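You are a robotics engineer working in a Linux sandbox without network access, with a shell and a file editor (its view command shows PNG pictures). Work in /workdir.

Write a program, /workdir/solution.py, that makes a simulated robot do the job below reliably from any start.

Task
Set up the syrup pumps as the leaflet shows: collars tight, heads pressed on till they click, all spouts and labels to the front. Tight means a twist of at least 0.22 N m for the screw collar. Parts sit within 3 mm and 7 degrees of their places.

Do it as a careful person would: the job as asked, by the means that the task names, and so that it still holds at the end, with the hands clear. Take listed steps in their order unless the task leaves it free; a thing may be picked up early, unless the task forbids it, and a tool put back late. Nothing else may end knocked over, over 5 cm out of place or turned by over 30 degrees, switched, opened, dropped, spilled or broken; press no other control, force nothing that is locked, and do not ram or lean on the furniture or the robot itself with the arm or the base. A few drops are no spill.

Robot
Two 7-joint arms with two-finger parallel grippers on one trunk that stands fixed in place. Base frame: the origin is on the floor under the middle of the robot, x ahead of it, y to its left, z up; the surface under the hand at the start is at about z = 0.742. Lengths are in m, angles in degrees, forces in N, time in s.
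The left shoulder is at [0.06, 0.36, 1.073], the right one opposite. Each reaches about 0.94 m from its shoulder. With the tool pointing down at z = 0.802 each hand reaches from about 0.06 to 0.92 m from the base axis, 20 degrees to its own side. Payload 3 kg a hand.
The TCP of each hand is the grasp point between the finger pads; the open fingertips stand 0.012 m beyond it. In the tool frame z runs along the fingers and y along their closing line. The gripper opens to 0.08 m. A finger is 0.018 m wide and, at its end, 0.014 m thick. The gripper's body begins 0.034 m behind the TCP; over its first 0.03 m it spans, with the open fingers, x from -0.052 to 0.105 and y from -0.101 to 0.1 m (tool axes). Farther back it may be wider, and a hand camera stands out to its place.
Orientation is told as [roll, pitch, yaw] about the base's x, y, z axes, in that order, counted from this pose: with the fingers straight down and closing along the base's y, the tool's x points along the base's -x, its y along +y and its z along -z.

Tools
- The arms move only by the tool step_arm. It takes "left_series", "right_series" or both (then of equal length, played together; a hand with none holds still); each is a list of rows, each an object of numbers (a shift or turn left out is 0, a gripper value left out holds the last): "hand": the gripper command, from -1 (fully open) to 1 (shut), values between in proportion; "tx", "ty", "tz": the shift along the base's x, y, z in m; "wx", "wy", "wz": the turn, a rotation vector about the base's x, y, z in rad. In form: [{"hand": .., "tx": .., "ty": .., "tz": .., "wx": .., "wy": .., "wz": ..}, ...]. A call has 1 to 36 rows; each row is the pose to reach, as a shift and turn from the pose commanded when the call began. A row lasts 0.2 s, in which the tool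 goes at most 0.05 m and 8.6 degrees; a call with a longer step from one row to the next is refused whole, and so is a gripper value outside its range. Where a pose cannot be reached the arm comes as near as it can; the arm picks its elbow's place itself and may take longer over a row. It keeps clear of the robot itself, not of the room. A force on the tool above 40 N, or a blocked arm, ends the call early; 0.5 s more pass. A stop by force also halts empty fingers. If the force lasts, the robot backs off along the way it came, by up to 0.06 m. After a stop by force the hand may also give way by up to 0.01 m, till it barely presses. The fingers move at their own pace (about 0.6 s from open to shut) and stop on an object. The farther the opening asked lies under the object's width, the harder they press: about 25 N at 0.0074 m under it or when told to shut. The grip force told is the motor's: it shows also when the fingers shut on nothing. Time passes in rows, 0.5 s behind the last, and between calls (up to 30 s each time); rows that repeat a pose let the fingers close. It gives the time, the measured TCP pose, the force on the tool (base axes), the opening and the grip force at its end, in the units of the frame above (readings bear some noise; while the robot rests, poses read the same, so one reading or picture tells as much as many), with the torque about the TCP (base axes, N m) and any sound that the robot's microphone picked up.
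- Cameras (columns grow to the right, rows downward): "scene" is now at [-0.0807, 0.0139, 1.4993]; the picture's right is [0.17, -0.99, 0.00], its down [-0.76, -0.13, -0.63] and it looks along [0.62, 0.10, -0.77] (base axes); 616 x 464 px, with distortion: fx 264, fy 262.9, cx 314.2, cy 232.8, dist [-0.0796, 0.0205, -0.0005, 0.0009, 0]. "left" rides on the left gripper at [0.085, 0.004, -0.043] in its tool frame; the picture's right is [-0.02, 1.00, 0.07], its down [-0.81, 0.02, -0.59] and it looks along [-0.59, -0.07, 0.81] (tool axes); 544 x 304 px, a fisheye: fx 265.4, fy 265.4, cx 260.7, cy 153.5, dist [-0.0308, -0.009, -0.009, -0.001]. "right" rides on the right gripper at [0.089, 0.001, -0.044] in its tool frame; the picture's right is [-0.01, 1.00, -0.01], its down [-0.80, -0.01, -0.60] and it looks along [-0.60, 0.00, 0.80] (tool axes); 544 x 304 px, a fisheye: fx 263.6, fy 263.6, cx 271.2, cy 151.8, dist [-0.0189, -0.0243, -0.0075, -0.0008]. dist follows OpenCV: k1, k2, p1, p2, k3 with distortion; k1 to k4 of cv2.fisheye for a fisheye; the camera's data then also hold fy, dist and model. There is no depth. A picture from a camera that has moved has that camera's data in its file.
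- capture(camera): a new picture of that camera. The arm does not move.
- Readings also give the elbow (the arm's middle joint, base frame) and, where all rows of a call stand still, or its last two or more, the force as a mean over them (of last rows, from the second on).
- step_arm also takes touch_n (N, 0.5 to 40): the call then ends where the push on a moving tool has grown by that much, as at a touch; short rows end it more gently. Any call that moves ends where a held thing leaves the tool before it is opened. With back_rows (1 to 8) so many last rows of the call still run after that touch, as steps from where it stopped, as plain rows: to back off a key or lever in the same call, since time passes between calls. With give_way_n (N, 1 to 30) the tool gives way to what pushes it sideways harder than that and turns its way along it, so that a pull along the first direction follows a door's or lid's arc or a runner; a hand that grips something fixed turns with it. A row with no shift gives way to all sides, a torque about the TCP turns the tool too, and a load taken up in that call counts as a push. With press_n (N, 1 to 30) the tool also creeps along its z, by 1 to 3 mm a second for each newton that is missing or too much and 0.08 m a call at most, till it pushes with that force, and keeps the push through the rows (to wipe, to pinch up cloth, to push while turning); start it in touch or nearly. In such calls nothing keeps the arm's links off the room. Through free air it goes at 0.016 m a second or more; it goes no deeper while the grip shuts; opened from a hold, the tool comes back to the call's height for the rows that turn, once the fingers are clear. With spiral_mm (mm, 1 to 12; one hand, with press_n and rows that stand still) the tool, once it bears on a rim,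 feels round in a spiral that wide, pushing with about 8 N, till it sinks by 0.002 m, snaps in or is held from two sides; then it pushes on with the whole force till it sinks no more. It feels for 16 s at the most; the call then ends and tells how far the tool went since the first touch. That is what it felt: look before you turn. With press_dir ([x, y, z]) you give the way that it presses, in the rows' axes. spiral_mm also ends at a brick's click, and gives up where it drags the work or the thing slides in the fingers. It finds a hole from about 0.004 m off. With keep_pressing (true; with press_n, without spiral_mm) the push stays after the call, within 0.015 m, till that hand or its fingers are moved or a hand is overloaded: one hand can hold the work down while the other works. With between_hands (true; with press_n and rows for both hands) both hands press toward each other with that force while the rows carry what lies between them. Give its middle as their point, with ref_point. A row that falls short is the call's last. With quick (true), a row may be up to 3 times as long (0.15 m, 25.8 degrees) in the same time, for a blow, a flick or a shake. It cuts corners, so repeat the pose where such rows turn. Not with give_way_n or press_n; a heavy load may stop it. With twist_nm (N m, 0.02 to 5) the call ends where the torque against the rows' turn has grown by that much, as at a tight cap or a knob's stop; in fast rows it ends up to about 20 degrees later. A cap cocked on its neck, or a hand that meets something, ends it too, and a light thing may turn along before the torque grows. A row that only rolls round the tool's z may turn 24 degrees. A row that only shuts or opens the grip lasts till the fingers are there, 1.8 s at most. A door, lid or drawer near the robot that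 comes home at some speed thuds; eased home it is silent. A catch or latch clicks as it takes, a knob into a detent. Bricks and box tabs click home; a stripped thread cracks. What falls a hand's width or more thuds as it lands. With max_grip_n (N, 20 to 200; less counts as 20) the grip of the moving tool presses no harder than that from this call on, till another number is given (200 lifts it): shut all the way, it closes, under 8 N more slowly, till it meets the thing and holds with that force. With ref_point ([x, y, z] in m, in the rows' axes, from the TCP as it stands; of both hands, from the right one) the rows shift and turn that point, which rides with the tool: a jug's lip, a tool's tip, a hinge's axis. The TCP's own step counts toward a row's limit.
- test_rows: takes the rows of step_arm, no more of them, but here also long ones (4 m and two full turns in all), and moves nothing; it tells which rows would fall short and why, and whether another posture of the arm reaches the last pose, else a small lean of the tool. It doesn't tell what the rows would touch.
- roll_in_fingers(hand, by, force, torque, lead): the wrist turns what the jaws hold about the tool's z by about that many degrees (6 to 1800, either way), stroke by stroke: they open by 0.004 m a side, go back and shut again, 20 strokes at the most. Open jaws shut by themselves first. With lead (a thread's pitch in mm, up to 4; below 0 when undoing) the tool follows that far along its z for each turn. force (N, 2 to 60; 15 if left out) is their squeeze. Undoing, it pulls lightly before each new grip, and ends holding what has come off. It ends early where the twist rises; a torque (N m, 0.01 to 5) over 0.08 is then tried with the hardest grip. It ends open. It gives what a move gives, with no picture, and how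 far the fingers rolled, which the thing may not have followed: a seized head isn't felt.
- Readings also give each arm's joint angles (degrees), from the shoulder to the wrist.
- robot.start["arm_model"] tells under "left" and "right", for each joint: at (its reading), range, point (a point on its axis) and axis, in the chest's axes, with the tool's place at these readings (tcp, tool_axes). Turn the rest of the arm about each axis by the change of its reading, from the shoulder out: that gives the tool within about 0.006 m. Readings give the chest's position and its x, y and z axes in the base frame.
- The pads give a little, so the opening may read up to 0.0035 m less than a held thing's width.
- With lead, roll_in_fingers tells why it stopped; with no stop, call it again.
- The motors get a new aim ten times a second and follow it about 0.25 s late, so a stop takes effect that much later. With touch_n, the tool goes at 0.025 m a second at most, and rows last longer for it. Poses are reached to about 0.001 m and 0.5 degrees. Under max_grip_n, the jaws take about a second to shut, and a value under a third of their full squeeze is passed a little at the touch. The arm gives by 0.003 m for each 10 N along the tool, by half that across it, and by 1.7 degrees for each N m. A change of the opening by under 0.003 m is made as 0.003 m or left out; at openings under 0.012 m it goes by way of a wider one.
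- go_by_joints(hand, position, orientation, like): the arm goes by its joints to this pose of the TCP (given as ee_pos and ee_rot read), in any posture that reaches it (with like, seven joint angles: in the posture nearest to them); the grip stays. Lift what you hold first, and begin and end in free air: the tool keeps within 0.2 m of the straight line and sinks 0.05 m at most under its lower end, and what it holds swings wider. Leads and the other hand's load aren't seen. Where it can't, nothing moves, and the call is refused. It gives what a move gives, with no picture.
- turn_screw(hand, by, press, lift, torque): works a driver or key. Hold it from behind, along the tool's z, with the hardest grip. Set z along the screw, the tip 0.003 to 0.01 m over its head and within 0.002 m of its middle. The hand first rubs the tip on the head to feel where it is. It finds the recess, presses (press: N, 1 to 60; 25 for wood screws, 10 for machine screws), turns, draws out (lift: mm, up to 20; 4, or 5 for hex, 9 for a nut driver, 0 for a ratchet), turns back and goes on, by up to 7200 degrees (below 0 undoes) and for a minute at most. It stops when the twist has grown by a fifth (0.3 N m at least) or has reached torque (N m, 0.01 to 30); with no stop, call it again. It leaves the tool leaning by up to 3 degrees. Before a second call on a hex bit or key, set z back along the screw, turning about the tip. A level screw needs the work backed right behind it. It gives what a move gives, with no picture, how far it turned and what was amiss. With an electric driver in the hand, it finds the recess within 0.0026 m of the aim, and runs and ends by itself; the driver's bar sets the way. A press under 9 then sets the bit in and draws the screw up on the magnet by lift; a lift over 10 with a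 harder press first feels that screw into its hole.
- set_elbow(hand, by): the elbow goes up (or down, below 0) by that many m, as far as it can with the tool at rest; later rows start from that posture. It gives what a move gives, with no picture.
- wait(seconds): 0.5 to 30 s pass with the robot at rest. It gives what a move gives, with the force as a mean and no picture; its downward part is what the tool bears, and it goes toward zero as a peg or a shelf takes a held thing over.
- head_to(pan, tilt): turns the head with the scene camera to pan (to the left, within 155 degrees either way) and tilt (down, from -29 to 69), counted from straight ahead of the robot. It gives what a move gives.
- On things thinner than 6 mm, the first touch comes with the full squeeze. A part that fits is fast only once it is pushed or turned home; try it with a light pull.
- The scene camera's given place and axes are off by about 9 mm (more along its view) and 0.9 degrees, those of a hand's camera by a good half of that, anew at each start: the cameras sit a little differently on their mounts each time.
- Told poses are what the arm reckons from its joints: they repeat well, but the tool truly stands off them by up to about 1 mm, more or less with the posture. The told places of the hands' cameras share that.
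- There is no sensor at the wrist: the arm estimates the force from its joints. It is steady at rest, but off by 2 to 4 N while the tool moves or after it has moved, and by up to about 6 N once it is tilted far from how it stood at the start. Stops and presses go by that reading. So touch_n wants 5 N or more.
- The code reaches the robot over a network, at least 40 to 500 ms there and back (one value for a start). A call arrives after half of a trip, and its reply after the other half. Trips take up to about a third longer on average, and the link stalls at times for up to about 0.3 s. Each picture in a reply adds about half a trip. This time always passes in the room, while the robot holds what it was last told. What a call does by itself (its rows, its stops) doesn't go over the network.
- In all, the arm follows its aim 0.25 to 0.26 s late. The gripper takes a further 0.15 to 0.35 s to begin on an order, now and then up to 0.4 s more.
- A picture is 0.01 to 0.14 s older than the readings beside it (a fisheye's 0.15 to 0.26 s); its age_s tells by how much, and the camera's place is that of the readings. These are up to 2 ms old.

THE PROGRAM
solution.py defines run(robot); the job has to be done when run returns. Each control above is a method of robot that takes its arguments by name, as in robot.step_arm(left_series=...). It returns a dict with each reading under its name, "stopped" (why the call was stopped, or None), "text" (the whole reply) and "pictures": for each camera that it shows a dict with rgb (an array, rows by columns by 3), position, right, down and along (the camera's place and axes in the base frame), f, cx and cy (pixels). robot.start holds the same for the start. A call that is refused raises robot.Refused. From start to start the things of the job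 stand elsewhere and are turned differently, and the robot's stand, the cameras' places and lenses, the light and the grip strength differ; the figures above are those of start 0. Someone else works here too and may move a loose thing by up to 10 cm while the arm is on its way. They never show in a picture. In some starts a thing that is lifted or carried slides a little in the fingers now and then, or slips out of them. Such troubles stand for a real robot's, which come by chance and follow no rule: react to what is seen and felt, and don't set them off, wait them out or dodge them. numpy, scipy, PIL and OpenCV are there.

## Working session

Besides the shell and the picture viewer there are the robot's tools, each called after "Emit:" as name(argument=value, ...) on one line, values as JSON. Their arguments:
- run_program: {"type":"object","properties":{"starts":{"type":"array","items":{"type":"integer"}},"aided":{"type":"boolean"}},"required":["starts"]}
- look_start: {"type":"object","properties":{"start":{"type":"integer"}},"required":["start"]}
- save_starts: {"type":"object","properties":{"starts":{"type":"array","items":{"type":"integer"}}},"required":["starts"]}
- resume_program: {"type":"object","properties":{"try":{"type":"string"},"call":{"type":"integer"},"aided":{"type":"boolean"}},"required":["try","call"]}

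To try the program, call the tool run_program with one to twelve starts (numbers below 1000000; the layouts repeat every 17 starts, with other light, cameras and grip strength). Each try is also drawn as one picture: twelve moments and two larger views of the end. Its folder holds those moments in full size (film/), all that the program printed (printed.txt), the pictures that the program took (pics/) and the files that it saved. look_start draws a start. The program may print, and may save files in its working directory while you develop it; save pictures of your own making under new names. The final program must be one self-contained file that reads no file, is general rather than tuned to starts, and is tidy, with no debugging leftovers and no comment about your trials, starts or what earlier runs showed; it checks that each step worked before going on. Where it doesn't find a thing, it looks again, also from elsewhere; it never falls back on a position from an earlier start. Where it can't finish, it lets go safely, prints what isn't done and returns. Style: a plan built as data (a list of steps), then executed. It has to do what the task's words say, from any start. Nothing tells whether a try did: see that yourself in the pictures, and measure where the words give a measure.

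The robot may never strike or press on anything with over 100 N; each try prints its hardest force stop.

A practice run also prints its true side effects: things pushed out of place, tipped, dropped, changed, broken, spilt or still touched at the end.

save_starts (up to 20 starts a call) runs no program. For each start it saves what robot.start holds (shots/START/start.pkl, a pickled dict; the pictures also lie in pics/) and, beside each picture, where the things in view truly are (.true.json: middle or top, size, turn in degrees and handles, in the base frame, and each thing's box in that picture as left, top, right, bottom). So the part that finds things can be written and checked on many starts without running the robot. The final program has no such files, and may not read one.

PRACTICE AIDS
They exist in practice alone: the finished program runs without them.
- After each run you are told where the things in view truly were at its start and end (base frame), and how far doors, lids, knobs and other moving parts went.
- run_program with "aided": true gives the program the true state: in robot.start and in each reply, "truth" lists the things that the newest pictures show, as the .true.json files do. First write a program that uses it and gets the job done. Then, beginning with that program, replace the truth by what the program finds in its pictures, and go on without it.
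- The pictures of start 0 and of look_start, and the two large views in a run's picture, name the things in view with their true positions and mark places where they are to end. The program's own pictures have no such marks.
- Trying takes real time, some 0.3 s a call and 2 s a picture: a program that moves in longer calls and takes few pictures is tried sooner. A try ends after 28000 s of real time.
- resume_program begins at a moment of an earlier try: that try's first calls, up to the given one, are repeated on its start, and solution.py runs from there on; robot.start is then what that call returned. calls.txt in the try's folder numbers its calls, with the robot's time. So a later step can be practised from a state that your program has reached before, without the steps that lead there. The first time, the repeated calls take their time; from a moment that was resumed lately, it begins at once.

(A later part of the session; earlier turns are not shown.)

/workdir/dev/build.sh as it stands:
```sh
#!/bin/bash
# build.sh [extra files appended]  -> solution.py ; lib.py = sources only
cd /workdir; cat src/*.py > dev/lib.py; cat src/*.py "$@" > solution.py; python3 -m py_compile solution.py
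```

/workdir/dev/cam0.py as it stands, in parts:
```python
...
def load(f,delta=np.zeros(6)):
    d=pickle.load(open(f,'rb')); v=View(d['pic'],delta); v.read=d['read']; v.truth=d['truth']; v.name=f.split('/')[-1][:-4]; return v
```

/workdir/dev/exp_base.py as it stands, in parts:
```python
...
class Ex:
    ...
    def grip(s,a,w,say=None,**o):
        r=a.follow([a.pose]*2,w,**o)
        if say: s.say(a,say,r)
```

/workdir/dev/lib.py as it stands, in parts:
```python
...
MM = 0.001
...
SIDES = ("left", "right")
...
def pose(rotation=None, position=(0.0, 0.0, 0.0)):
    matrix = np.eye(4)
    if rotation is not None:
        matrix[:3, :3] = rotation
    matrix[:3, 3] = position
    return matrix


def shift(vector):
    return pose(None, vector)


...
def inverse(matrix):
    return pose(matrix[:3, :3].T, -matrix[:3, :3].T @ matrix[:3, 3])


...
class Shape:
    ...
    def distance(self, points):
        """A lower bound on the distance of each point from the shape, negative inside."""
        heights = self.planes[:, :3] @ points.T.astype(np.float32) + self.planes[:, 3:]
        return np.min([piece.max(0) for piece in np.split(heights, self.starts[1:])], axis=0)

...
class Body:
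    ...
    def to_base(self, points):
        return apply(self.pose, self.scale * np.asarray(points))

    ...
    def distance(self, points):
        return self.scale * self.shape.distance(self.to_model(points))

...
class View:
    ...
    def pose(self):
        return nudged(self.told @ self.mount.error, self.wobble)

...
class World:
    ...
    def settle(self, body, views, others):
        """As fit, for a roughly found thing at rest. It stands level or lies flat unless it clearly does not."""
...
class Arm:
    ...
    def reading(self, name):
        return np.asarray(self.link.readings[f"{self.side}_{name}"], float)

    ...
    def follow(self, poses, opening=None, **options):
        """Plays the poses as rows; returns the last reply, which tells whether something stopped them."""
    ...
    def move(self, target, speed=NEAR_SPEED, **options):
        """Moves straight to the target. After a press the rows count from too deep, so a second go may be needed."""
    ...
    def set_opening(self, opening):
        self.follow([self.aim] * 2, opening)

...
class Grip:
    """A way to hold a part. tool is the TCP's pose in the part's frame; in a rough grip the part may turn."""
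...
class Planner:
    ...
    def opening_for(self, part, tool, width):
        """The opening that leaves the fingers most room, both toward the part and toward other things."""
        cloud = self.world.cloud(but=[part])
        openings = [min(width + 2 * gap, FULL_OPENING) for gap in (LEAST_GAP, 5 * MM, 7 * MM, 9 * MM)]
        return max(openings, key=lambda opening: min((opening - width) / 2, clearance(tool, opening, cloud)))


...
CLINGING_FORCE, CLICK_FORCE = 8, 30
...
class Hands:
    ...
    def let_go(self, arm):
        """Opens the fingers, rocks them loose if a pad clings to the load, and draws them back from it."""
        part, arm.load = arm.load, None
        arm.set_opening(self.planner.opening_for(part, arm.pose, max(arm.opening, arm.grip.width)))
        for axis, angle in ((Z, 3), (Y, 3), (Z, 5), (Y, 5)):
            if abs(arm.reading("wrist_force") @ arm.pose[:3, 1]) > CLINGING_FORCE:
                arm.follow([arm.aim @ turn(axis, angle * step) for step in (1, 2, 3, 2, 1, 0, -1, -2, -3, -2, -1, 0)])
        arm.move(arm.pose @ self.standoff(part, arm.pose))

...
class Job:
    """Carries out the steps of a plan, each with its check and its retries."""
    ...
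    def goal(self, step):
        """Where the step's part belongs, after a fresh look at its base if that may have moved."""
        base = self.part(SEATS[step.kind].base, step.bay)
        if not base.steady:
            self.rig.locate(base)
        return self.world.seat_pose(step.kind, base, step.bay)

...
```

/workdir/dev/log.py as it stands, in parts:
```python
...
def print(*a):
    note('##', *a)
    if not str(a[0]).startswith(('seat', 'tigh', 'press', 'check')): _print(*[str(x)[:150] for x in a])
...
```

```bash
cd /workdir && dev/e <<'E'
sub('50','for aside in (-0.05, 0, 0.05)], 1)','for aside in (-0.09, -0.05, 0, 0.04)], 1)')
sub('50','''        self.follow([self.aim] * 10, press_n=force, press_dir=[0, 0, -1])
        self.follow([shift(''','''        if not self.follow([self.aim] * 10, press_n=force, press_dir=[0, 0, -1])["stopped"]:
            self.follow([shift(''')
E
cat src/40_world.py
```

```text
# ---------------------------------------------------------------------------------------------- the work area

NOMINAL_TABLE, NOMINAL_SCALE = 0.742, 0.97
WORK_AREA = np.array([(0.2, -0.62), (1.02, 0.8)])

# The things to find, with how many there are of each, in the order in which they are best told apart.
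INVENTORY = {"bottle": 3, "stand": 1, "holder": 1, "board": 1, "trough": 1, "plate": 3, "stem": 3, "collar": 3,
             "head": 3}

# For each kind: the search grid (mm), the yaws to try, and the ways it can rest as (roll, pitch, mm above the table).
SEARCHES = {
    "rack": (8, range(-88, 92, 4), [(0, 0, 0)]),
    "leaflet foot": (8, range(-45, 48, 3), [(0, 0, 0)]),
    "stand": (8, range(-90, 90, 5), [(0, 0, 0)]),
    "holder": (5, range(-90, 90, 3), [(0, 0, 0)]),
    "board": (6, range(-90, 90, 5), [(0, 0, 0)]),
    "trough": (4, range(-90, 90, 3), [(0, 0, 0)]),
    "plate": (3, range(-90, 90, 10), [(0, 0, 5), (0, 90, 0), (0, 90, 15)]),
    "bottle": (6, range(0, 360, 10), [(0, 0, 0), (0, 90, 0)]),
    "stem": (4, range(0, 360, 6), [(0, 0, 6), (0, 83, 0), (0, 105, 0)]),
    "collar": (4, range(0, 180, 15), [(0, 0, 0), (0, 90, 0)]),
    "head": (3, range(0, 360, 5), [(0, 0, 0), (0, 0, 12), (0, 15, 0), (0, 15, 12), (0, -12, 12),
                                   (75, -7, 0), (-75, -7, 0), (180, 0, 0)]),
}

# The heights of the print on the front face and of a plain patch beside it (mm), and the turns that change nothing
# but the print's place.
PRINTS = {"bottle": ((52, 80), (36, 44), [turn(Z, angle) for angle in (0, 90, 180, 270)]),
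          "plate": ((21.5, 27.5), (31.5, 34.5), [pose(), turn(Z, 180), turn(X, 180), turn(Y, 180)])}

# The merits from which the rack and other things count as found in a search, and as confirmed by close views.
RACK_FOUND, FOUND, CONFIRMED = 0.38, 0.1, 0.22

# The share of a part that has to show its colour.
LEAST_COLOUR = {"vivid": 0.08, "white": 0.18, "dark": 0.5}


class World:
    """What is known of the table and the things on it."""

    def __init__(self):
        self.table, self.table_slack, self.scale = NOMINAL_TABLE, 10 * MM, NOMINAL_SCALE
        self.outline = self.bare = None
        self.known = []

    def bodies(self, *kinds, but=()):
        return [body for body in self.known if (not kinds or body.kind in kinds) and body not in but]

    def new_body(self, kind):
        return Body(kind, shape_of(kind), shift(self.table * Z), self.scale, COLOURS[kind])

    def resize(self, factor, rise):
        for body in self.known:
            body.scale *= factor
            body.pose = shift(((body.pose[2, 3] - self.table) * (factor - 1) + rise) * Z) @ body.pose
        self.scale *= factor
        self.table += rise

    def cloud(self, but=()):
        """Points all over the known things."""
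        return np.vstack([np.empty((0, 3))] + [body.to_base(body.shape.cloud) for body in self.bodies(but=but)])

    def distance_field(self, but=()):
        """A function that tells how far points are from the table and from the things near them."""
        tree = KDTree(self.cloud(but)[::3])
        return lambda points: np.minimum(tree.query(points, distance_upper_bound=0.08)[0], points[..., 2] - self.table)

    def headroom(self, points, but=()):
        """How far each point lies above the height at which it can pass over everything near it."""
        cell, corner, cloud = 0.01, np.array([-0.5, -1.2]), self.cloud(but)
        heights = np.full((240, 240), self.table + (0.125 if len(self.bodies("stem")) == 3 else 0.175))
        np.maximum.at(heights, tuple(((cloud[:, :2] - corner) / cell).astype(int).T), cloud[:, 2])
        cells = np.moveaxis(((points[..., :2] - corner) / cell).astype(int), -1, 0)
        return points[..., 2] - ndimage.maximum_filter(heights, 7)[tuple(cells)] - 0.02

    def resting(self, body, roll, pitch, height):
        """The body's pose when it rests this way over the base's origin."""
        tipped = body.at(turn(Y, pitch) @ turn(X, roll))
        lowest = tipped.corners[:, 2].min()
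        return shift((*-tipped.middle[:2], self.table + height * MM * body.scale - lowest)) @ tipped.pose

    def toppled(self, body):
        """The body once it has tipped onto the likeliest face on which it can lie on the table."""
        faces, down = body.shape.resting_faces, -body.pose[2, :3]
        tipped = body.turned(swing(faces[np.argmax(faces @ (*down, 10)), :3], down), body.shape.middle)
        return body.at(shift((self.table - tipped.corners[:, 2].min()) * Z) @ tipped.pose)

    def settle(self, body, views, others):
        """As fit, for a roughly found thing at rest. It stands level or lies flat unless it clearly does not."""
        wide = (20, 20, 14, 14) * (body.kind in ("rack", "stand", "board", "holder"))
        level = fit(body, views, others, LEVEL_SLACK, wide + FAR[1:])
        tipped = body.at(body.pose)
        free = fit(tipped, views, others, FREE_SLACK, FAR[2:])
        before, after = body.corners[:, 2], tipped.corners[:, 2]
        changed = np.abs(after - before).max() > (6 * MM if after.min() < before.min() - 2.5 * MM else 4 * MM)
        on_a_face = (body.shape.resting_faces[:, :3] @ body.pose[2, :3]).min() < -0.9997
        if on_a_face and not (free > level + 0.08 and (changed or level < 0.25)):
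            return level
        flat, merits = self.toppled(tipped), {tipped: free}
        if flat.matches(tipped, 8 * MM):
            merits[flat] = fit(flat, views, others, LEVEL_SLACK, FAR[3:])
        overlap = -min(other.distance(flat.to_base(flat.shape.cloud) + 2.5 * MM * Z).min() for other in others)
        best = flat if merits.get(flat, -1) > 0.65 * free and overlap < 1.5 * MM else tipped
        body.pose = best.pose
        return merits[best]

    def find_table(self, views):
        """Notes the outline of the table top, and points in the midst of its bare stretches."""
        grid = np.stack(np.meshgrid(np.arange(0.1, 1.3, 0.01), np.arange(-0.8, 1.0, 0.01), [self.table]), -1)[:, :, 0]
        bare = ndimage.binary_opening(colour_volume(views, "table", [], grid) > 0.15, np.ones((5, 5)))
        patches = ndimage.label(bare)[0]
        large = (np.bincount(patches.ravel()) > 200)[patches] & bare
        if not large.any():
            raise Trouble("the table top is not in sight")
        self.outline = ConvexHull(grid[large, :2]).equations
        self.bare = grid[ndimage.distance_transform_edt(large) > 3]

    def inside_table(self, points, front=True):
        """How far each point lies within the table's edges, with or without the edge that faces the robot."""
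        edges = self.outline[front | (self.outline[:, 0] > -0.7)]
        return -(points[..., :2] @ edges[:, :2].T + edges[:, 2]).max(-1)

    def off_the_walls(self, tools):
        """At which of the poses the hand and the wrist keep away from whatever stands round the table."""
        return self.inside_table(tip_and_wrist(tools), front=False).min(0) > 0.05

    def free_places(self, body):
        """Poses in which the body can be put down with room round it: upright, or lying as it does."""
        cloud = self.cloud(but=[body])[::7]
        apart = np.linalg.norm(self.bare[:, None, :2] - cloud[:, :2], axis=2) - 0.06 * (cloud[:, 2] > self.table + 0.04)
        room = np.minimum(apart.min(1), self.inside_table(self.bare)) - body.shape.radius
        merit = np.minimum(room, 0.04) - 0.15 * np.linalg.norm(self.bare[:, :2] - (0.52, 0), axis=1)
        spots = []
        for point in self.bare[np.argsort(-merit)]:
            if len(spots) < 5 and all(np.linalg.norm(point - spot) > 0.07 for spot in spots):
                spots.append(point)
        rests = [self.resting(body, *SEARCHES[body.kind][2][body.kind == "stem"][:2], 0)]
        if body.pose[2, 2] < 0.8:
            rests.append(shift(body.middle * (-1, -1, 0)) @ self.toppled(body).pose)
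        return [shift(spot * (1, 1, 0)) @ turn(Z, yaw) @ rest
                for spot in spots for yaw in range(0, 360, 30) for rest in rests]

    def candidates(self, kind, views, count, region=WORK_AREA, but=()):
        """The places on the table where the colours suggest a thing of this kind."""
        body, (cell, yaws, rests) = self.new_body(kind), SEARCHES[kind]
        rests = [self.resting(body, *rest) for rest in rests]
        found = search(body, rests, yaws, views, self.bodies(but=but), region, cell * MM)
        chosen = []
        for trial in (body.at(place) for _, place in found):
            crowd = sum(gap_between(trial.pose, other.pose)[0] < 0.03 for other in chosen)
            if len(chosen) < count and crowd < min(len(rests), 4) and self.inside_table(trial.middle) > -0.01:
                chosen.append(trial)
        return with_look_alikes(chosen)

    def leaning_places(self, kind, views, region, but=()):
        """The places where the views suggest a thing of this kind that need not rest flat."""
        others, corners = self.bodies(but=but), np.column_stack([region, self.table + np.array([-0.002, 0.2])])
        trials = with_look_alikes(tumbled(self.new_body(kind), views, others, *corners))
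        for trial in trials:
            fit(trial, nearest_views(views, trial, others), others, 2 * FREE_SLACK, FAR)
            if kind in ("plate", "collar") and trial.pose[2, 2] < 0:
                trial.pose = trial.turned(turn(X, 180), trial.shape.middle).pose
        return [trial for trial in trials if trial.corners[:, 2].min() > self.table - 4 * MM]

    def stock_places(self, kind, views, but=()):
        """The places in the stem stand or the plate holder where a thing of this kind may be."""
        body = self.new_body(kind)
        if kind == "stem":
            return [body.at(stand.pose @ shift(np.array([0, y, STAND_FOOT]) * MM * self.scale))
                    for stand in self.bodies("stand") for y in (-STAND_PITCH, 0, STAND_PITCH)]
        places = [holder.pose @ shift(np.array([0, y, HOLDER_FOOT]) * MM * self.scale)
                  for holder in self.bodies("holder") for y in range(-96, 97, 8)]
        if kind != "plate" or not places:
            return []
        scores = colour_contrast(body, places, views, self.bodies(but=but))
        return [body.at(places[i]) for i in np.flatnonzero(scores > 0.4 * scores.max())]

    def seat_pose(self, kind, base, bay):
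        """Where a part belongs: upright on its base, and turned like the rack."""
        seat, rack = SEATS[kind], self.bodies("rack")[0]
        y = BAYS[bay] if base.kind == "rack" else 0.0
        point = base.to_base(np.array([seat.x, y, seat.z]) * MM)
        if base.kind == "stem":
            point[:2] = base.to_base(SEATS["head"].z * MM * Z)[:2]
        return pose(rack.pose[:3, :3], point)

    def seat_places(self, kind, but=()):
        """The seats into which a part of this kind may have fallen."""
        return [self.new_body(kind).at(self.seat_pose(kind, base, bay))
                for base in self.bodies(SEATS[kind].base, but=but) for bay in range(3 if base.kind == "rack" else 1)]

    def best_of(self, trials, views, count=1, but=()):
        """Fits the trials to the views and returns the best ones that don't overlap anything."""
        others, merits, chosen = self.bodies(but=but), {}, []
        for trial in trials:
            near = nearest_views(views, trial, others)
            edges = self.settle(trial, near, others)
            merits[trial] = edges * np.sqrt(max(colour_contrast(trial, [trial.pose], near, others)[0], 0))
        for trial in sorted(trials, key=merits.get, reverse=True):
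            inner = probe_points(trial, 6 * MM)[0]
            if (merits[trial] > max([FOUND] + [0.5 * merits[best] for best in chosen])
                    and all(np.mean(other.distance(inner) < -2 * MM) < 0.2 for other in others
                            if (trial.kind, other.kind) != ("stem", "bottle") or trial.pose[2, 2] < 0.9)
                    and all(np.mean(other.distance(inner) < 2 * MM) < 0.2 for other in chosen)):
                chosen.append(trial)
        return chosen[:count]

    def gather(self, kind, views):
        """Adds those things of this kind that are not known yet, as far as the views show them."""
        for attempt in range(INVENTORY[kind] + 1):
            missing = INVENTORY[kind] - len(self.bodies(kind))
            if missing:
                trials = self.candidates(kind, views, 6 + 4 * missing) if attempt else self.stock_places(kind, views)
                self.known += self.best_of(trials, views, missing)

    def start_from(self, rack, views):
        """Calibrates from scratch on this guess of the rack's place; returns how well the views then agree."""
        self.table, self.scale, self.known = rack.pose[2, 3], rack.scale, [rack.at(rack.pose)]
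        for view in views:
            view.wobble, view.mount.error = np.zeros(6), pose()
        calibrate(self, views, self.known, (20, 14, 10, 7, 5, 4, 3))
        return fit(self.known[0], views, [], STILL_SLACK, (3, 3))

    def find_rack(self, views):
        """Forgets all things and looks for the rack."""
        self.table, self.table_slack, self.scale, self.known = NOMINAL_TABLE, 10 * MM, NOMINAL_SCALE, []
        learn_table_tint(views, self.table)
        self.find_table(views)
        merits = {rack.at(place): self.start_from(rack.at(place), views)
                  for rack in self.candidates("rack", views, 10) for place in (rack.pose, rack.pose @ turn(Z, 180))}
        if not merits or self.start_from(max(merits, key=merits.get), views) < RACK_FOUND:
            raise Trouble("the rack is not in sight")

    def find_leaflet(self, views):
        """Looks for the leaflet anew. It stands behind the rack and has a size of its own."""
        others = self.bodies(but=self.bodies("leaflet"))
        region = np.array([(self.bodies("rack")[0].pose[0, 3] + 0.05, -0.3), (1.15, 0.8)])
        trials = [replace(self.new_body("leaflet"), pose=foot.pose, scale=scale)
                  for foot in self.candidates("leaflet foot", views, 3, region, self.bodies("leaflet"))
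                  for scale in np.arange(0.88, 1.14, 0.04)]
        merits = [fit(trial, nearest_views(views, trial, others), others, 4 * LEVEL_SLACK, (24, 24, 16, 16, 10, 8))
                  for trial in trials]
        if trials and max(merits) > 0.5:
            self.known = others + [trials[np.argmax(merits)]]

    def tint_of(self, body, views, but=()):
        points, others = probe_points(body, 6 * MM, 200)[0], self.bodies(but=[body, *but])
        logs = np.vstack([colour_logs(view.sample(view.image, view.project(points)[0]))[view.unhidden(points, others)]
                          - view.mount.table_tint for view in nearest_views(views, body, others)])
        strength = np.linalg.norm(logs[:, :2], axis=1)
        return np.median(logs[strength >= np.percentile(strength, 40)], axis=0)

    def tell_flavours(self, three, views):
        for body in three:
            body.tint = self.tint_of(body, views)
        for body, flavour in zip(three, flavours_of([body.tint for body in three])):
            body.flavour = flavour

    def find_again(self, part, views, radius):
        """Looks for the part round its last place, and for other parts that are gone there; returns if it is found."""
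        region = np.clip([part.middle[:2] - radius, part.middle[:2] + radius], *WORK_AREA)

        def within(body):
            return np.all(body.middle[:2] == np.clip(body.middle[:2], *region))

        gone = [body for body in filter(within, self.bodies(*GRIPS, but=[part]))
                if not body.fast and seems_gone(body, views, self.bodies(but=[body]), bare=0.15)]
        queue, found = [part, *gone], {}
        while queue:
            body, kind = queue[0], queue[0].kind
            trials = list(filter(within, [body.at(body.pose), *self.seat_places(kind, queue)]))
            trials += self.stock_places(kind, views, queue) + self.candidates(kind, views, 12, region, queue)
            count = sum(other.kind == kind for other in queue)
            best = self.best_of(trials, views, count, queue)
            trials = [new for new in self.leaning_places(kind, views, region, queue) if not any(map(new.matches, best))]
            found[body] = self.best_of(best + trials, views, count, queue)
            if body.tint is not None:
                found[body].sort(key=lambda trial: np.linalg.norm(self.tint_of(trial, views, queue) - body.tint))
            if found[body]:
                body.pose, body.lost = found[body][0].pose, False
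            queue.pop(0).steady = False
        return bool(found[part])

    def open_points(self, body):
        """Points on the body that no other thing encloses."""
        points = body.to_base(body.shape.cloud[::len(body.shape.cloud) // 60])
        free = np.min([other.distance(points) for other in self.bodies(but=[body])], axis=0) > 0
        return points[free] if free.sum() > 3 else points

    def confirm(self, body, views):
        """Whether the views show the body where it is thought to be; if so, they refine its pose a little."""
        others, still, moved = self.bodies(but=[body]), body.at(body.pose), body.at(body.pose)
        least, bare = (CONFIRMED, 0.015) if len(views) > 1 else (CONFIRMED / 2, 0.12)
        merit = fit(still, views, others, STILL_SLACK, NEAR)
        if merit < least or seems_gone(still, views, others, bare):
            return False
        if self.settle(moved, views, others) > merit + 0.15 and not still.matches(moved, 7 * MM):
            return False
        body.pose = still.pose
        return True

    def remeasure(self, body, views):
        """Fits a body that may have moved by a little; returns whether the views show it."""
        others, seen = self.bodies(but=[body]), body.at(body.pose)
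        body.steady = self.settle(seen, views, others) > CONFIRMED and not seems_gone(seen, views, others, bare=0.015)
        if body.steady:
            body.pose = seen.pose
        return body.steady


def seems_gone(body, views, others, bare):
    """Whether the views show too little of the body's colour in its place, or more than this share of bare table."""
    points = probe_points(body, 6 * MM, 400)[0]
    own, table = (np.concatenate([view.sample(view.colours[colour], view.project(points)[0])[view.unhidden(points, others)]
                                  for view in views]) for colour in (body.colour, "table"))
    return own.sum() < LEAST_COLOUR[body.colour] * (len(own) - 30) or table.sum() > bare * max(len(table), 200)


def faces_of(body):
    """The body turned in each way that changes nothing but the place of its print."""
    return [body.turned(rotation, body.shape.middle) for rotation in PRINTS[body.kind][2]]


def print_patches(body):
    """Grids of points on the body's print, and on a plain patch of the same face."""
    grids = [np.meshgrid(body.shape.low[0] / MM, np.linspace(-17, 17, 68), np.linspace(*heights, 6))
             for heights in PRINTS[body.kind][:2]]
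    return body.to_base(np.moveaxis(grids, 1, -1)[:, :, 0] * MM)


def label_score(view, colours, seen):
    """A label is paler than the bottle beside it."""
    vivid = np.linalg.norm((colour_logs(colours) - view.mount.table_tint)[..., :2] - 0.1, axis=-1)
    printed, plain = np.average(vivid, (1, 2), seen)
    return rises(printed / plain, 1, 0.5)


def lettering_score(colours):
    """Letters show as stripes along their line."""
    line = np.log(colours[0, ..., 2] + 20).mean(1)
    fine, coarse = (ndimage.gaussian_filter1d(line, blur, mode="nearest") for blur in (1.5, 6))
    return rises(np.std(fine - coarse), 0.015, 0.042)


def print_score(body, views, others):
    """How surely the print is where the model has it (0 to 1); unseen, it is less likely to be upside down."""
    points, weight = print_patches(body), 0.2
    total = weight * (0.5 if body.pose[2, 2] > -0.5 else 0.3)
    for view in views:
        sight = view.eye - points[0].mean((0, 1))
        clarity = (-unit(sight) @ body.pose[:3, 0] - 0.38) / np.linalg.norm(sight)
        if clarity > 0:
            seen = view.unhidden(points.reshape(-1, 3), others, 1.5 * MM).reshape(points.shape[:-1])
            if seen.mean((1, 2)).min() > (0.9 if body.kind == "plate" else 0.6):
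                colours = view.sample(view.image, view.project(points)[0])
                score = lettering_score(colours) if body.kind == "plate" else label_score(view, colours, seen)
                total, weight = total + clarity * score, weight + clarity
    return total / weight


def flavours_of(tints):
    """Berry is the reddest of three tints, and honey the yellower and brighter of the other two."""
    berry = np.argmax(np.dot(tints, (1, -1, 0)))
    maple, honey = (i for i in np.argsort(np.dot(tints, (-2, 1, 1.5))) if i != berry)
    names = {berry: "berry", maple: "maple", honey: "honey"}
    return [names[i] for i in range(3)]


def leaflet_panel(leaflet, rows=60, columns=120):
    """A grid of points over the leaflet's last panel, which shows the station from above."""
    across, up = np.meshgrid(np.linspace(-8, -198, columns), np.linspace(0.32, 0.01, rows))
    return leaflet.to_base(np.stack([144 * up, across, 265 * up], -1) * MM)


def read_leaflet(leaflet, view):
    """The flavours from left to right, or None if the drawing does not show clearly."""
    logs = colour_logs(view.sample(view.image, view.project(leaflet_panel(leaflet))[0]))
    logs -= np.median(logs[logs[..., 2] > np.percentile(logs[..., 2], 70)], axis=0)
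    ink = ndimage.binary_opening(logs[..., 2] < -0.2, np.ones((5, 5)))
    rows, columns = np.flatnonzero(ink.mean(1) > 0.3), np.flatnonzero(ink.mean(0) > 0.4)
    if not (35 < len(rows) < 56 and 62 < len(columns) < 88):
        return None
    bottles = logs[rows[len(rows) // 12:len(rows) * 5 // 12]][:, columns[5:-5]]
    tints = []
    for bottle in np.array_split(bottles, 3, axis=1):
        strength = np.linalg.norm(bottle[..., :2], axis=-1) * np.exp(bottle[..., 2])
        tints.append(bottle[strength >= np.percentile(strength, 80)].mean(0))
    return flavours_of(tints) if np.linalg.norm(np.array(tints)[:, :2], axis=1).min() > 0.12 else None
```

```bash
cd /workdir && dev/L 031_start41 150 300 170; echo; dev/L 031_start49 195 330 170
```

```text
[150] confirm True 0.48 0.56 0.67 moved 0.1 0.2 err -0.3 -0.1 -0.5 yaw -1 tilt 0/0
[155] measure_load 0.56 0.62 0.59 max 0.65 moved 0.2 0.0 err -0.1 1.0 -0.3 yaw 0 tilt 0/0
[158] lowered [-0.2 0.4 5.8]
[166] confirm True 0.44 0.39 0.61 moved 0.3 0.0 err -0.4 -0.4 -0.9 yaw 0 tilt 0/0
[166] find_print 0.91 0.5 0.3 0.3 moved 0.0 0.0 err -0.4 -0.4 -0.9 yaw 0 tilt 0/0
[166] STEP seat honey plate (bay 3) t 400 cpu 97
[174] confirm True 0.25 0.31 0.45 max 0.45 moved 0.4 0.0 err 3.1 2.0 -3.4 yaw -172 tilt 28/0
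[182] find_print 0.5 0.5 0.3 0.3 moved 0.0 0.0 err 3.1 2.0 -3.4 yaw -172 tilt 28/0
[182] legs [('right', 5, 2, 'lean', 0, [0.61, -0.29, 0.735])] False from [ 0.565 -0.415 0.754]
[187] confirm False 0.05 moved 0.0 0.0 err 3.1 2.0 -3.4 yaw -172 tilt 28/0
[187] ## seat honey plate (bay 3): plate is no longer where it was
[189] recovered
[202] remeasure True 0.36 0.39 moved 8.6 16.0 err 7.2 2.1 -0.6 yaw -180 tilt 40/0
[206] find_print 0.5 0.5 0.3 0.3 moved 0.0 0.0 err 7.2 2.1 -0.6 yaw -180 tilt 40/0
[206] legs [('right', 46, np.float64(0.5), 'rough', 8, [0.61, -0.29, 0.735])] False from [ 0.569 -0.415 0.756]
[211] confirm True 0.35 0.37 0.4 moved 0.8 0.2 err 7.9 2.4 -0.6 yaw 180 tilt 40/0
[213] ## seat honey plate (bay 3): fingers did not close on plate
[215] recovered
[236] search_for moved 25.6 59.0 err -0.8 0.5 -5.1 yaw -180 tilt 0/0
[236] -> [ 0.59 -0.389 0.752]
[248] remeasure True 0.29 0.47 moved 0.9 1.4 err -0.1 -0.1 -5.1 yaw 179 tilt 0/0
[252] find_print 0.05 0.36 0.05 0.02 moved 0.0 180.0 err -0.1 -0.1 -5.1 yaw -1 tilt 0/0
[252] legs [('right', 5, 2, 'lean', 0, [0.636, -0.174, 0.74])] True from [ 0.591 -0.39 0.752]
[258] confirm True 0.39 0.34 0.43 moved 0.0 0.1 err -0.1 -0.1 -5.1 yaw -1 tilt 0/0
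[263] measure_load 0.51 0.69 0.65 max 0.69 moved 0.6 0.0 err -0.0 0.6 -4.8 yaw 0 tilt 0/0
[266] lowered [-0.4 -0.2 7.6]
[274] confirm False 0.18 moved 0.0 0.0 err -0.5 0.7 -6.9 yaw -1 tilt 0/15
[281] remeasure True 0.21 0.39 moved 7.4 12.6 err -0.5 -1.2 -2.4 yaw 0 tilt 13/15
[281] find_print 0.96 0.1 0.3 0.3 moved 0.0 0.0 err -0.5 -1.2 -2.4 yaw 0 tilt 13/15
[281] legs [('right', 47, 1, 'lean', 0, [0.636, -0.174, 0.74])] True from [ 0.635 -0.176 0.762]
[288] confirm True 0.47 0.62 0.78 moved 0.6 0.1 err -0.1 -0.8 -2.4 yaw 0 tilt 13/15
[293] measure_load 0.58 0.71 0.63 max 0.71 moved 1.5 0.2 err 1.3 0.6 -1.6 yaw 1 tilt 0/3
[296] step_arm right [ 0.6361 -0.1729 0.778 ] F [5.7, 1.9, -1.7] stopped in row 8 touch
[297] step_arm right [ 0.6375 -0.1744 0.7689] F [6.5, 4.7, 6.1] right tool went since first touch: [0.0013, -0.0011, -0.0005]
[297] lowered [2.3 0.1 0.2]

[198] confirm True 0.43 0.42 0.5 moved 0.8 0.2 err 0.7 0.2 -0.6 yaw 0 tilt 0/0
[200] find_print 0.96 0.5 0.07 0.5 moved 0.0 0.0 err 0.7 0.2 -0.6 yaw 0 tilt 0/0
[200] STEP seat berry bottle (bay 2) t 487 cpu 80
[204] confirm True 0.51 0.54 0.57 moved 0.4 0.2 err 0.2 -0.4 0.3 yaw 180 tilt 0/0
[210] find_print 0.11 0.06 0.5 0.15 moved 0.0 180.0 err 0.2 -0.4 0.3 yaw -0 tilt 0/0
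[210] legs [('left', 50, 0, 'lean', 0, [0.658, 0.134, 0.736])] True from [0.441 0.322 0.784]
[216] confirm True 0.4 0.39 0.5 moved 0.3 0.0 err 0.0 -0.2 0.3 yaw -0 tilt 0/0
[221] measure_load 0.55 0.62 0.42 max 0.62 moved 0.6 0.2 err 0.1 0.1 0.6 yaw 0 tilt 0/0
[224] step_arm left [0.6587 0.1337 0.8144] F [0.3, 0.7, 0.1] stopped in row 15 touch
[224] lowered [ 0.3 -0.1 1.1]
[232] confirm False 0.07 moved 0.0 0.0 err 20.8 1.2 -0.6 yaw 0 tilt 0/62
[236] remeasure False 0.11 0.13 moved 0.0 0.0 err 20.8 1.2 -0.6 yaw 0 tilt 0/62
[252] search_for moved 40.4 106.1 err 0.5 -0.3 0.4 yaw -91 tilt 63/62
[252] -> [0.639 0.133 0.79 ]
[260] remeasure True 0.5 0.56 moved 0.7 1.6 err 0.1 -0.1 1.1 yaw -88 tilt 63/62
[267] find_print 0.15 0.5 0.07 0.4 moved 0.0 90.0 err 0.1 -0.1 1.1 yaw 1 tilt 63/62
[267] legs [('right', 50, 0, 'lean', 0, [0.7, -0.39, 0.731])] False from [0.638 0.133 0.791]
[275] confirm True 0.49 0.51 0.55 moved 0.4 0.1 err -0.3 -0.0 1.1 yaw 1 tilt 63/62
[281] measure_load 0.66 0.69 0.59 max 0.69 moved 1.0 0.4 err -0.7 -0.8 0.3 yaw 1 tilt 0/1
[284] step_arm right [ 0.7001 -0.3903 0.8091] F [0.3, 0.5, 1.1] stopped in row 9 touch
[296] remeasure True 0.57 0.57 moved 1.5 1.6 err 0.1 -0.0 0.3 yaw -1 tilt 0/0
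[296] find_print 0.87 0.09 0.1 0.32 moved 0.0 0.0 err 0.1 -0.0 0.3 yaw -1 tilt 0/0
[296] legs [('right', 50, 0, 'lean', 0, [0.658, 0.134, 0.736])] True from [ 0.701 -0.389 0.784]
[300] confirm True 0.56 0.56 0.6 moved 0.1 0.0 err 0.0 0.1 0.3 yaw -1 tilt 0/0
[306] measure_load 0.55 0.55 0.45 max 0.55 moved 0.3 0.1 err 0.6 0.3 0.1 yaw 0 tilt 0/0
[309] step_arm right [0.6588 0.1349 0.8141] F [-0.3, 0.2, 1.6] stopped in row 15 touch
[309] lowered [0.4 0.5 1. ]
[318] confirm True 0.35 0.35 0.49 moved 0.6 0.0 err 0.5 0.3 -0.6 yaw -1 tilt 0/0
[320] find_print 0.96 0.5 0.5 0.25 moved 0.0 0.0 err 0.5 0.3 -0.6 yaw -1 tilt 0/0
[320] STEP seat honey bottle (bay 3) t 779 cpu 121
[324] confirm True 0.65 0.66 0.65 moved 0.5 0.0 err 0.6 0.0 0.3 yaw -0 tilt 0/0
[326] find_print 0.94 0.13 0.13 0.5 moved 0.0 0.0 err 0.6 0.0 0.3 yaw -0 tilt 0/0
[326] legs [('left', 50, 0, 'lean', 0, [0.664, 0.059, 0.736])] True from [0.523 0.328 0.784]
```

```bash
cd /workdir && dev/C 031_start49 223 229 80; dev/p <<'E'
import pickle
d=pickle.load(open('runs/031_start49/log.pkl','rb'))
for i in range(222,231):
    n,k,r=d['log'][i]
    for t in r.get('truth') or []:
        if 'berry bottle' in t['name']: print(i+1,n,t['yaw'],t['centre'],t['tilt'],r.get('left_ft_torque'))
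d=pickle.load(open('runs/031_start41/log.pkl','rb')); last=None
for i in range(0,260):
    n,k,r=d['log'][i]
    for t in r.get('truth') or []:
        if 'honey plate' in t['name'] and t['centre']!=last: print(i+1,n,t['yaw'],t['centre'],t['tilt']); last=t['centre']
E
dev/L 031_start41 0 70 120 | grep -E "plate|holder|table"; cat dev/v.py dev/w.py | head -40
```

```text
223 step l 537.3 [0.658 0.135 0.855] [  0   0 -86] w 0.0504 [0.9, -0.8, 0.3] 9 (2, [0.0, -0.0, 0.0]) 
224 step l 541.3 [0.659 0.134 0.814] [  0   0 -86] w 0.0503 [0.3, 0.7, 0.1] 5.5 (15, [0.0, -0.0, -0.044]) stopped in row 15 (left hand): the force on the tool changed by as much as was a
225 step l 547.2 [0.659 0.134 0.814] [  0   0 -86] w 0.0506 [0.4, 0.4, 0.1]  (2, [0.0, 0.0, 0.0]) 
226 step l 549.1 [0.658 0.134 0.868] [  0   0 -86] w 0.0684 [-1.4, -0.9, -1.0]  (6, [-0.0, -0.0, 0.053]) 
227 step l 550.6 [0.657 0.134 0.89 ] [  0   0 -86] w 0.0683 [0.4, -0.8, -0.7]  (3, [-0.001, 0.0, 0.022]) 
228 go_b l 552.0 [0.668 0.122 0.906] [  0  16 -80] w 0.0683 [0.7, 0.3, 0.4]   
229 step l 553.3 [0.668 0.122 0.907] [  0  16 -80] w 0.08 [1.7, 0.2, -0.4]  (2, [0.0, 0.0, 0.0]) 
223 step_arm -86.0 [0.658, 0.135, 0.83] 0 [0.0, -0.02, -0.01]
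224 step_arm -86.0 [0.658, 0.134, 0.79] 0 [-0.09, 0.05, -0.03]
225 step_arm -86.0 [0.658, 0.134, 0.79] 0 [-0.11, 0.06, -0.02]
226 step_arm -87.0 [0.655, 0.135, 0.811] 19 [0.05, -0.17, -0.16]
227 step_arm -86.0 [0.638, 0.133, 0.79] 62 [-0.09, -0.05, -0.05]
228 go_by_joints -86.0 [0.638, 0.133, 0.79] 62 [-0.09, 0.09, -0.05]
229 step_arm -86.0 [0.638, 0.133, 0.79] 62 [-0.1, 0.14, -0.1]
230 capture -86.0 [0.638, 0.133, 0.79] 62 None
231 go_by_joints -86.0 [0.638, 0.133, 0.79] 62 [-0.1, 0.08, -0.1]
1 go_by_joints 107.0 [0.562, -0.417, 0.757] 0
213 step_arm 63.0 [0.591, -0.39, 0.757] 0
260 step_arm 61.0 [0.592, -0.39, 0.757] 0
[44] table 0.7349 [0.735] scale 0.911
[44] holder [ 0.56 -0.416 0.748] 
[44] honey plate [ 0.565 -0.415 0.754] err 3.4 2.2 -3.4 yaw -172 tilt 28/0
[44] maple plate [ 0.582 -0.485 0.756] err -1.5 -0.5 -0.5 yaw 179 tilt 0/0
[44] berry plate [ 0.541 -0.348 0.756] err -0.2 -0.0 -0.5 yaw 179 tilt 0/0
"""v.py run:call[:tag] ... -> tmp/a.png : pictures at these calls with the part of the latest snap (green) and the truth's centre (red)"""
import sys; sys.path.insert(0,'/workdir/dev')
from tools import *
ims=[]; R={}; sc=1.5; crop=None; cols=2
for a in sys.argv[1:]:
    if a[0]=='-': sc,w,h,cols=map(float,a[1:].split(',')); crop=(int(w),int(h)) if w else None; cols=int(cols); continue
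    n,cs=a.split(':'); r=R.get(n) or R.setdefault(n,Run(n))
    for c in map(int,cs.split(',')):
        c=max(x for x in r.caps if x<=c); sn=[x for x in r.snaps if c in x[4]] or [x for x in r.snaps if x[0]<=c and x[3] is not None][-1:]
        W,p,_=r.state(sn[0]); im=overlay(r.view(c),[p],sc,W.known,crop=crop); cv2.putText(im,f'{n[-7:]}:{c}',(4,14),0,.5,(0,255,255)); ims.append(im)
grid(ims,cols,'/workdir/tmp/a.png')
# w.py run:call,call  -> crops round the part in the views of the snapshot at that call, with the pose after it
import sys; sys.path.insert(0,'/workdir/dev')
from tools import *
ims=[]; a=sys.argv[1:]; sc,size,cols=2.5,260,5
if a[0][0]=='-': sc,size,cols=map(float,a.pop(0)[1:].split(',')); size=int(size); cols=int(cols)
for s in a:
    n,cs=s.split(':'); r=Run(n)
    for c in map(int,cs.split(',')):
        i=[i for i,x in enumerate(r.snaps) if x[4] and x[4][-1]==c][0]; W,p,V=r.state(r.snaps[i]); p.pose=r.snaps[i+1][2][r.snaps[i][3]][2] if r.snaps[i][1]!='measure_load' else p.pose
        ims+=[overlay(v,[p],sc,W.known,crop=(size,size)) for v in V]
grid(ims,cols,'/workdir/tmp/a.png')
```

```bash
cd /workdir && python3 dev/w.py 031_start41:174 031_start41:202 031_start41:248; python3 -c "
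import cv2; print(cv2.imread('/workdir/tmp/a.png').shape)"
```

```text
(520, 1300, 3)
```

View /workdir/tmp/a.png

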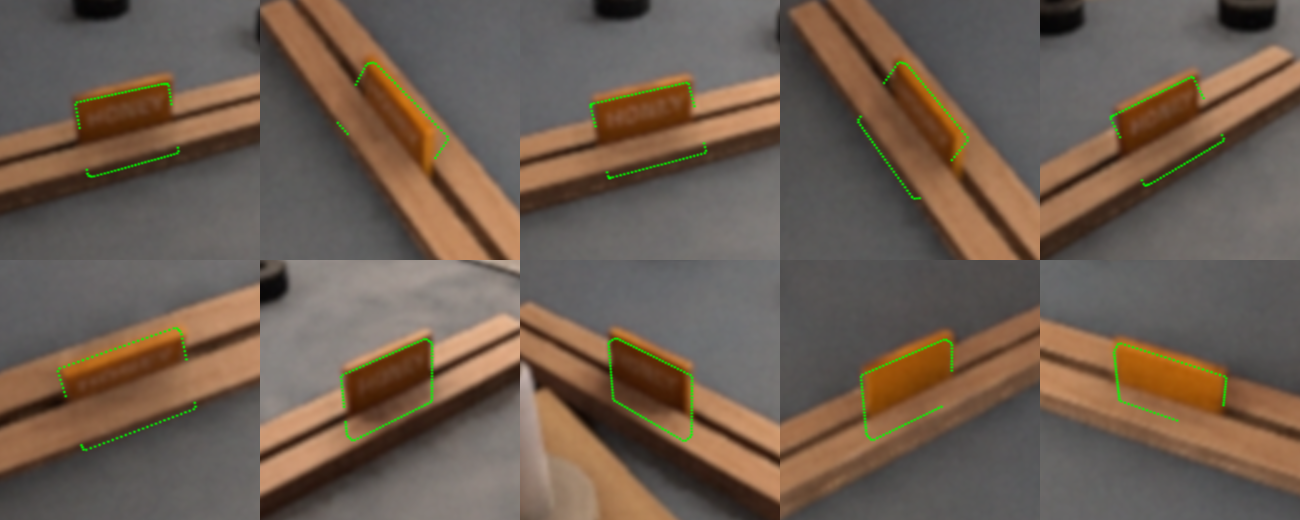

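```bash
cd /workdir && dev/e <<'E'
sub('40','''    def settle(self, body, views, others):
        """As fit, for a roughly found thing at rest. It stands level or lies flat unless it clearly does not."""
''','''    def settle(self, body, views, others):
        """As fit, for a roughly found thing at rest. It stands level or lies flat unless it clearly does not."""
        def overlap(trial):
            points = trial.to_base(trial.shape.cloud) + 2.5 * MM * Z
            return -min(other.distance(points).min(initial=0) for other in others)

''')
sub('40','''        if on_a_face and not (free > level + 0.08 and (changed or level < 0.25)):
            return level
''','''        clearly = free > level + 0.08 and (changed or level < 0.25) and overlap(tipped) < overlap(body) + 3 * MM
        if on_a_face and not clearly:
            return level
''')
sub('40','''        overlap = -min(other.distance(flat.to_base(flat.shape.cloud) + 2.5 * MM * Z).min() for other in others)
        best = flat if merits.get(flat, -1) > 0.65 * free and overlap < 1.5 * MM else tipped''','''        best = flat if merits.get(flat, -1) > 0.65 * free and overlap(flat) < 1.5 * MM else tipped''')
sub('70','''        arm.set_opening(self.planner.opening_for(part, arm.pose, max(arm.opening, arm.grip.width)))
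        for axis, angle in ((Z, 3), (Y, 3), (Z, 5), (Y, 5)):
            if abs(arm.reading("wrist_force") @ arm.pose[:3, 1]) > CLINGING_FORCE:
''','''        opening = self.planner.opening_for(part, arm.pose, max(arm.opening, arm.grip.width))
        arm.set_opening(opening)
        for axis, angle in ((Z, 3), (Y, 3), (Z, 5), (Y, 5)):
            if arm.opening < opening - 4 * MM or abs(arm.reading("wrist_force") @ arm.pose[:3, 1]) > CLINGING_FORCE:
''')
E
cat > tmp/x.py <<'E'

def _exp(job, plan):
    rig, W, H = job.rig, job.world, job.hands; step = plan[0]; arm = rig.arms[0]
    part = job.part('bottle', 1, 'berry'); part.pose = job.goal(step); arm.load = part; arm.grip = Grip(inverse(part.pose) @ arm.pose, 0.0505)
    H.let_go(arm); arm.move(shift(0.03 * Z) @ arm.pose); plan.clear()
Job.execute = _exp
E
echo "031_start49 224 1" > tmp/resume.txt; dev/build.sh dev/log.py dev/resume.py tmp/x.py
dev/p <<'E'
import pickle,glob
for run in sorted(glob.glob('runs/02[1-9]*')+glob.glob('runs/031*')):
    try: d=pickle.load(open(run+'/log.pkl','rb'))
    except: continue
    for i,(n,k,r) in enumerate(d['log']):
        for s in SIDES:
            rows=k.get(s+'_series')
            if rows and 'hand' in rows[-1]:
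                want=(1-rows[-1]['hand'])*0.04
                if r[s+'_width']<want-0.0035: print(run[5:],i+1,round(want,4),r[s+'_width'],[x[2].get(s+'_width') for x in d['log'][i+1:i+4]],r[s+'_wrist_force'],r[s+'_finger_force'])
E
```

```text
031_start49 225 0.0683 0.0506 [0.0684, 0.0683, 0.0683] [0.4, 0.4, 0.1] 0.0
```

Emit:
resume_program(try="031_start49", call=224, aided=true)

```text
start 49: the program ran to its end; ended at 563 s after 9 calls; force stops 0; side effects: none; picture: runs/033_start49/film.png
truly, at the start (base frame, m): drip trough middle [0.448, 0.167, 0.739], turned -81.0 degrees; maple plate middle [0.626, -0.191, 0.752], turned 116.0 degrees; maple bottle middle [0.479, 0.556, 0.784], turned -168.0 degrees; pump stem middle [0.732, -0.066, 0.806], turned 148.0 degrees; berry plate middle [0.595, -0.127, 0.752], turned 116.0 degrees; berry bottle middle [0.441, 0.322, 0.784], turned 15.0 degrees; pump stem middle [0.729, -0.119, 0.806], turned 36.0 degrees; honey plate middle [0.657, -0.254, 0.752], turned 116.0 degrees; honey bottle middle [0.522, 0.328, 0.784], turned -103.0 degrees; pump stem middle [0.726, -0.171, 0.806], turned 79.0 degrees; screw collar middle [0.461, -0.003, 0.74], turned 139.0 degrees; pump head middle [0.684, 0.54, 0.743], turned 114.0 degrees; screw collar middle [0.483, -0.078, 0.74], turned -157.0 degrees; pump head middle [0.58, 0.409, 0.754], turned -30.0 degrees; screw collar middle [0.475, -0.247, 0.74], turned -111.0 degrees; pump head middle [0.608, 0.304, 0.743], turned -136.0 degrees
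truly, at the end (base frame, m): drip trough middle [0.575, 0.128, 0.745], turned -85.0 degrees; maple plate middle [0.607, 0.206, 0.753], turned -86.0 degrees; maple bottle middle [0.653, 0.209, 0.79], turned -86.0 degrees; pump stem middle [0.732, -0.066, 0.806], turned 148.0 degrees; berry plate middle [0.613, 0.131, 0.753], turned -86.0 degrees; berry bottle middle [0.658, 0.134, 0.79], turned -85.0 degrees; pump stem middle [0.729, -0.119, 0.806], turned 36.0 degrees; honey plate middle [0.618, 0.055, 0.753], turned -86.0 degrees; honey bottle middle [0.522, 0.328, 0.784], turned -103.0 degrees; pump stem middle [0.726, -0.171, 0.806], turned 79.0 degrees; screw collar middle [0.461, -0.003, 0.74], turned 139.0 degrees; pump head middle [0.684, 0.54, 0.743], turned 114.0 degrees; screw collar middle [0.483, -0.078, 0.74], turned -157.0 degrees; pump head middle [0.58, 0.409, 0.754], turned -30.0 degrees; screw collar middle [0.475, -0.247, 0.74], turned -111.0 degrees; pump head middle [0.608, 0.304, 0.743], turned -136.0 degrees
All steps are done.
```

```bash
cd /workdir && dev/C 033_start49 1 9 60
```

```text
1 wait r 542.5 [ 0.33  -0.37   1.143] [0 0 0] w 0.08 [0.5, 0.5, 0.0]   
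2 step l 548.7 [0.658 0.134 0.814] [  0   0 -86] w 0.0505 [-0.6, 0.4, -0.7]  (2, [0.0, 0.0, 0.0]) 
3 step l 551.8 [0.658 0.134 0.814] [  0   0 -86] w 0.0683 [-0.5, -1.2, 0.0]  (12, [0.0, 0.0, 0.0]) 
4 step l 553.7 [0.658 0.134 0.866] [  0   0 -86] w 0.0683 [0.3, 0.5, -2.8]  (6, [-0.0, -0.0, 0.052]) 
5 step l 555.1 [0.657 0.134 0.896] [  0   0 -86] w 0.0683 [1.4, -0.6, -2.0]  (4, [-0.0, 0.0, 0.03]) 
6 step l 556.4 [0.657 0.134 0.896] [  0   0 -86] w 0.0763 [1.3, -0.5, -2.0]  (2, [0.0, 0.0, 0.0]) 
7 step r 557.5 [ 0.33  -0.37   1.143] [0 0 0] w 0.08 [0.5, 0.7, 0.3]  (2, [0.0, 0.0, 0.0]) 
8 go_b l 561.1 [0.388 0.409 1.056] [  0   0 -30] w 0.0763 [1.8, -1.8, 1.0]   
9 go_b l 563.1 [0.242 0.56  1.143] [0 0 0] w 0.0763 [0.2, -0.4, -1.6]   
```

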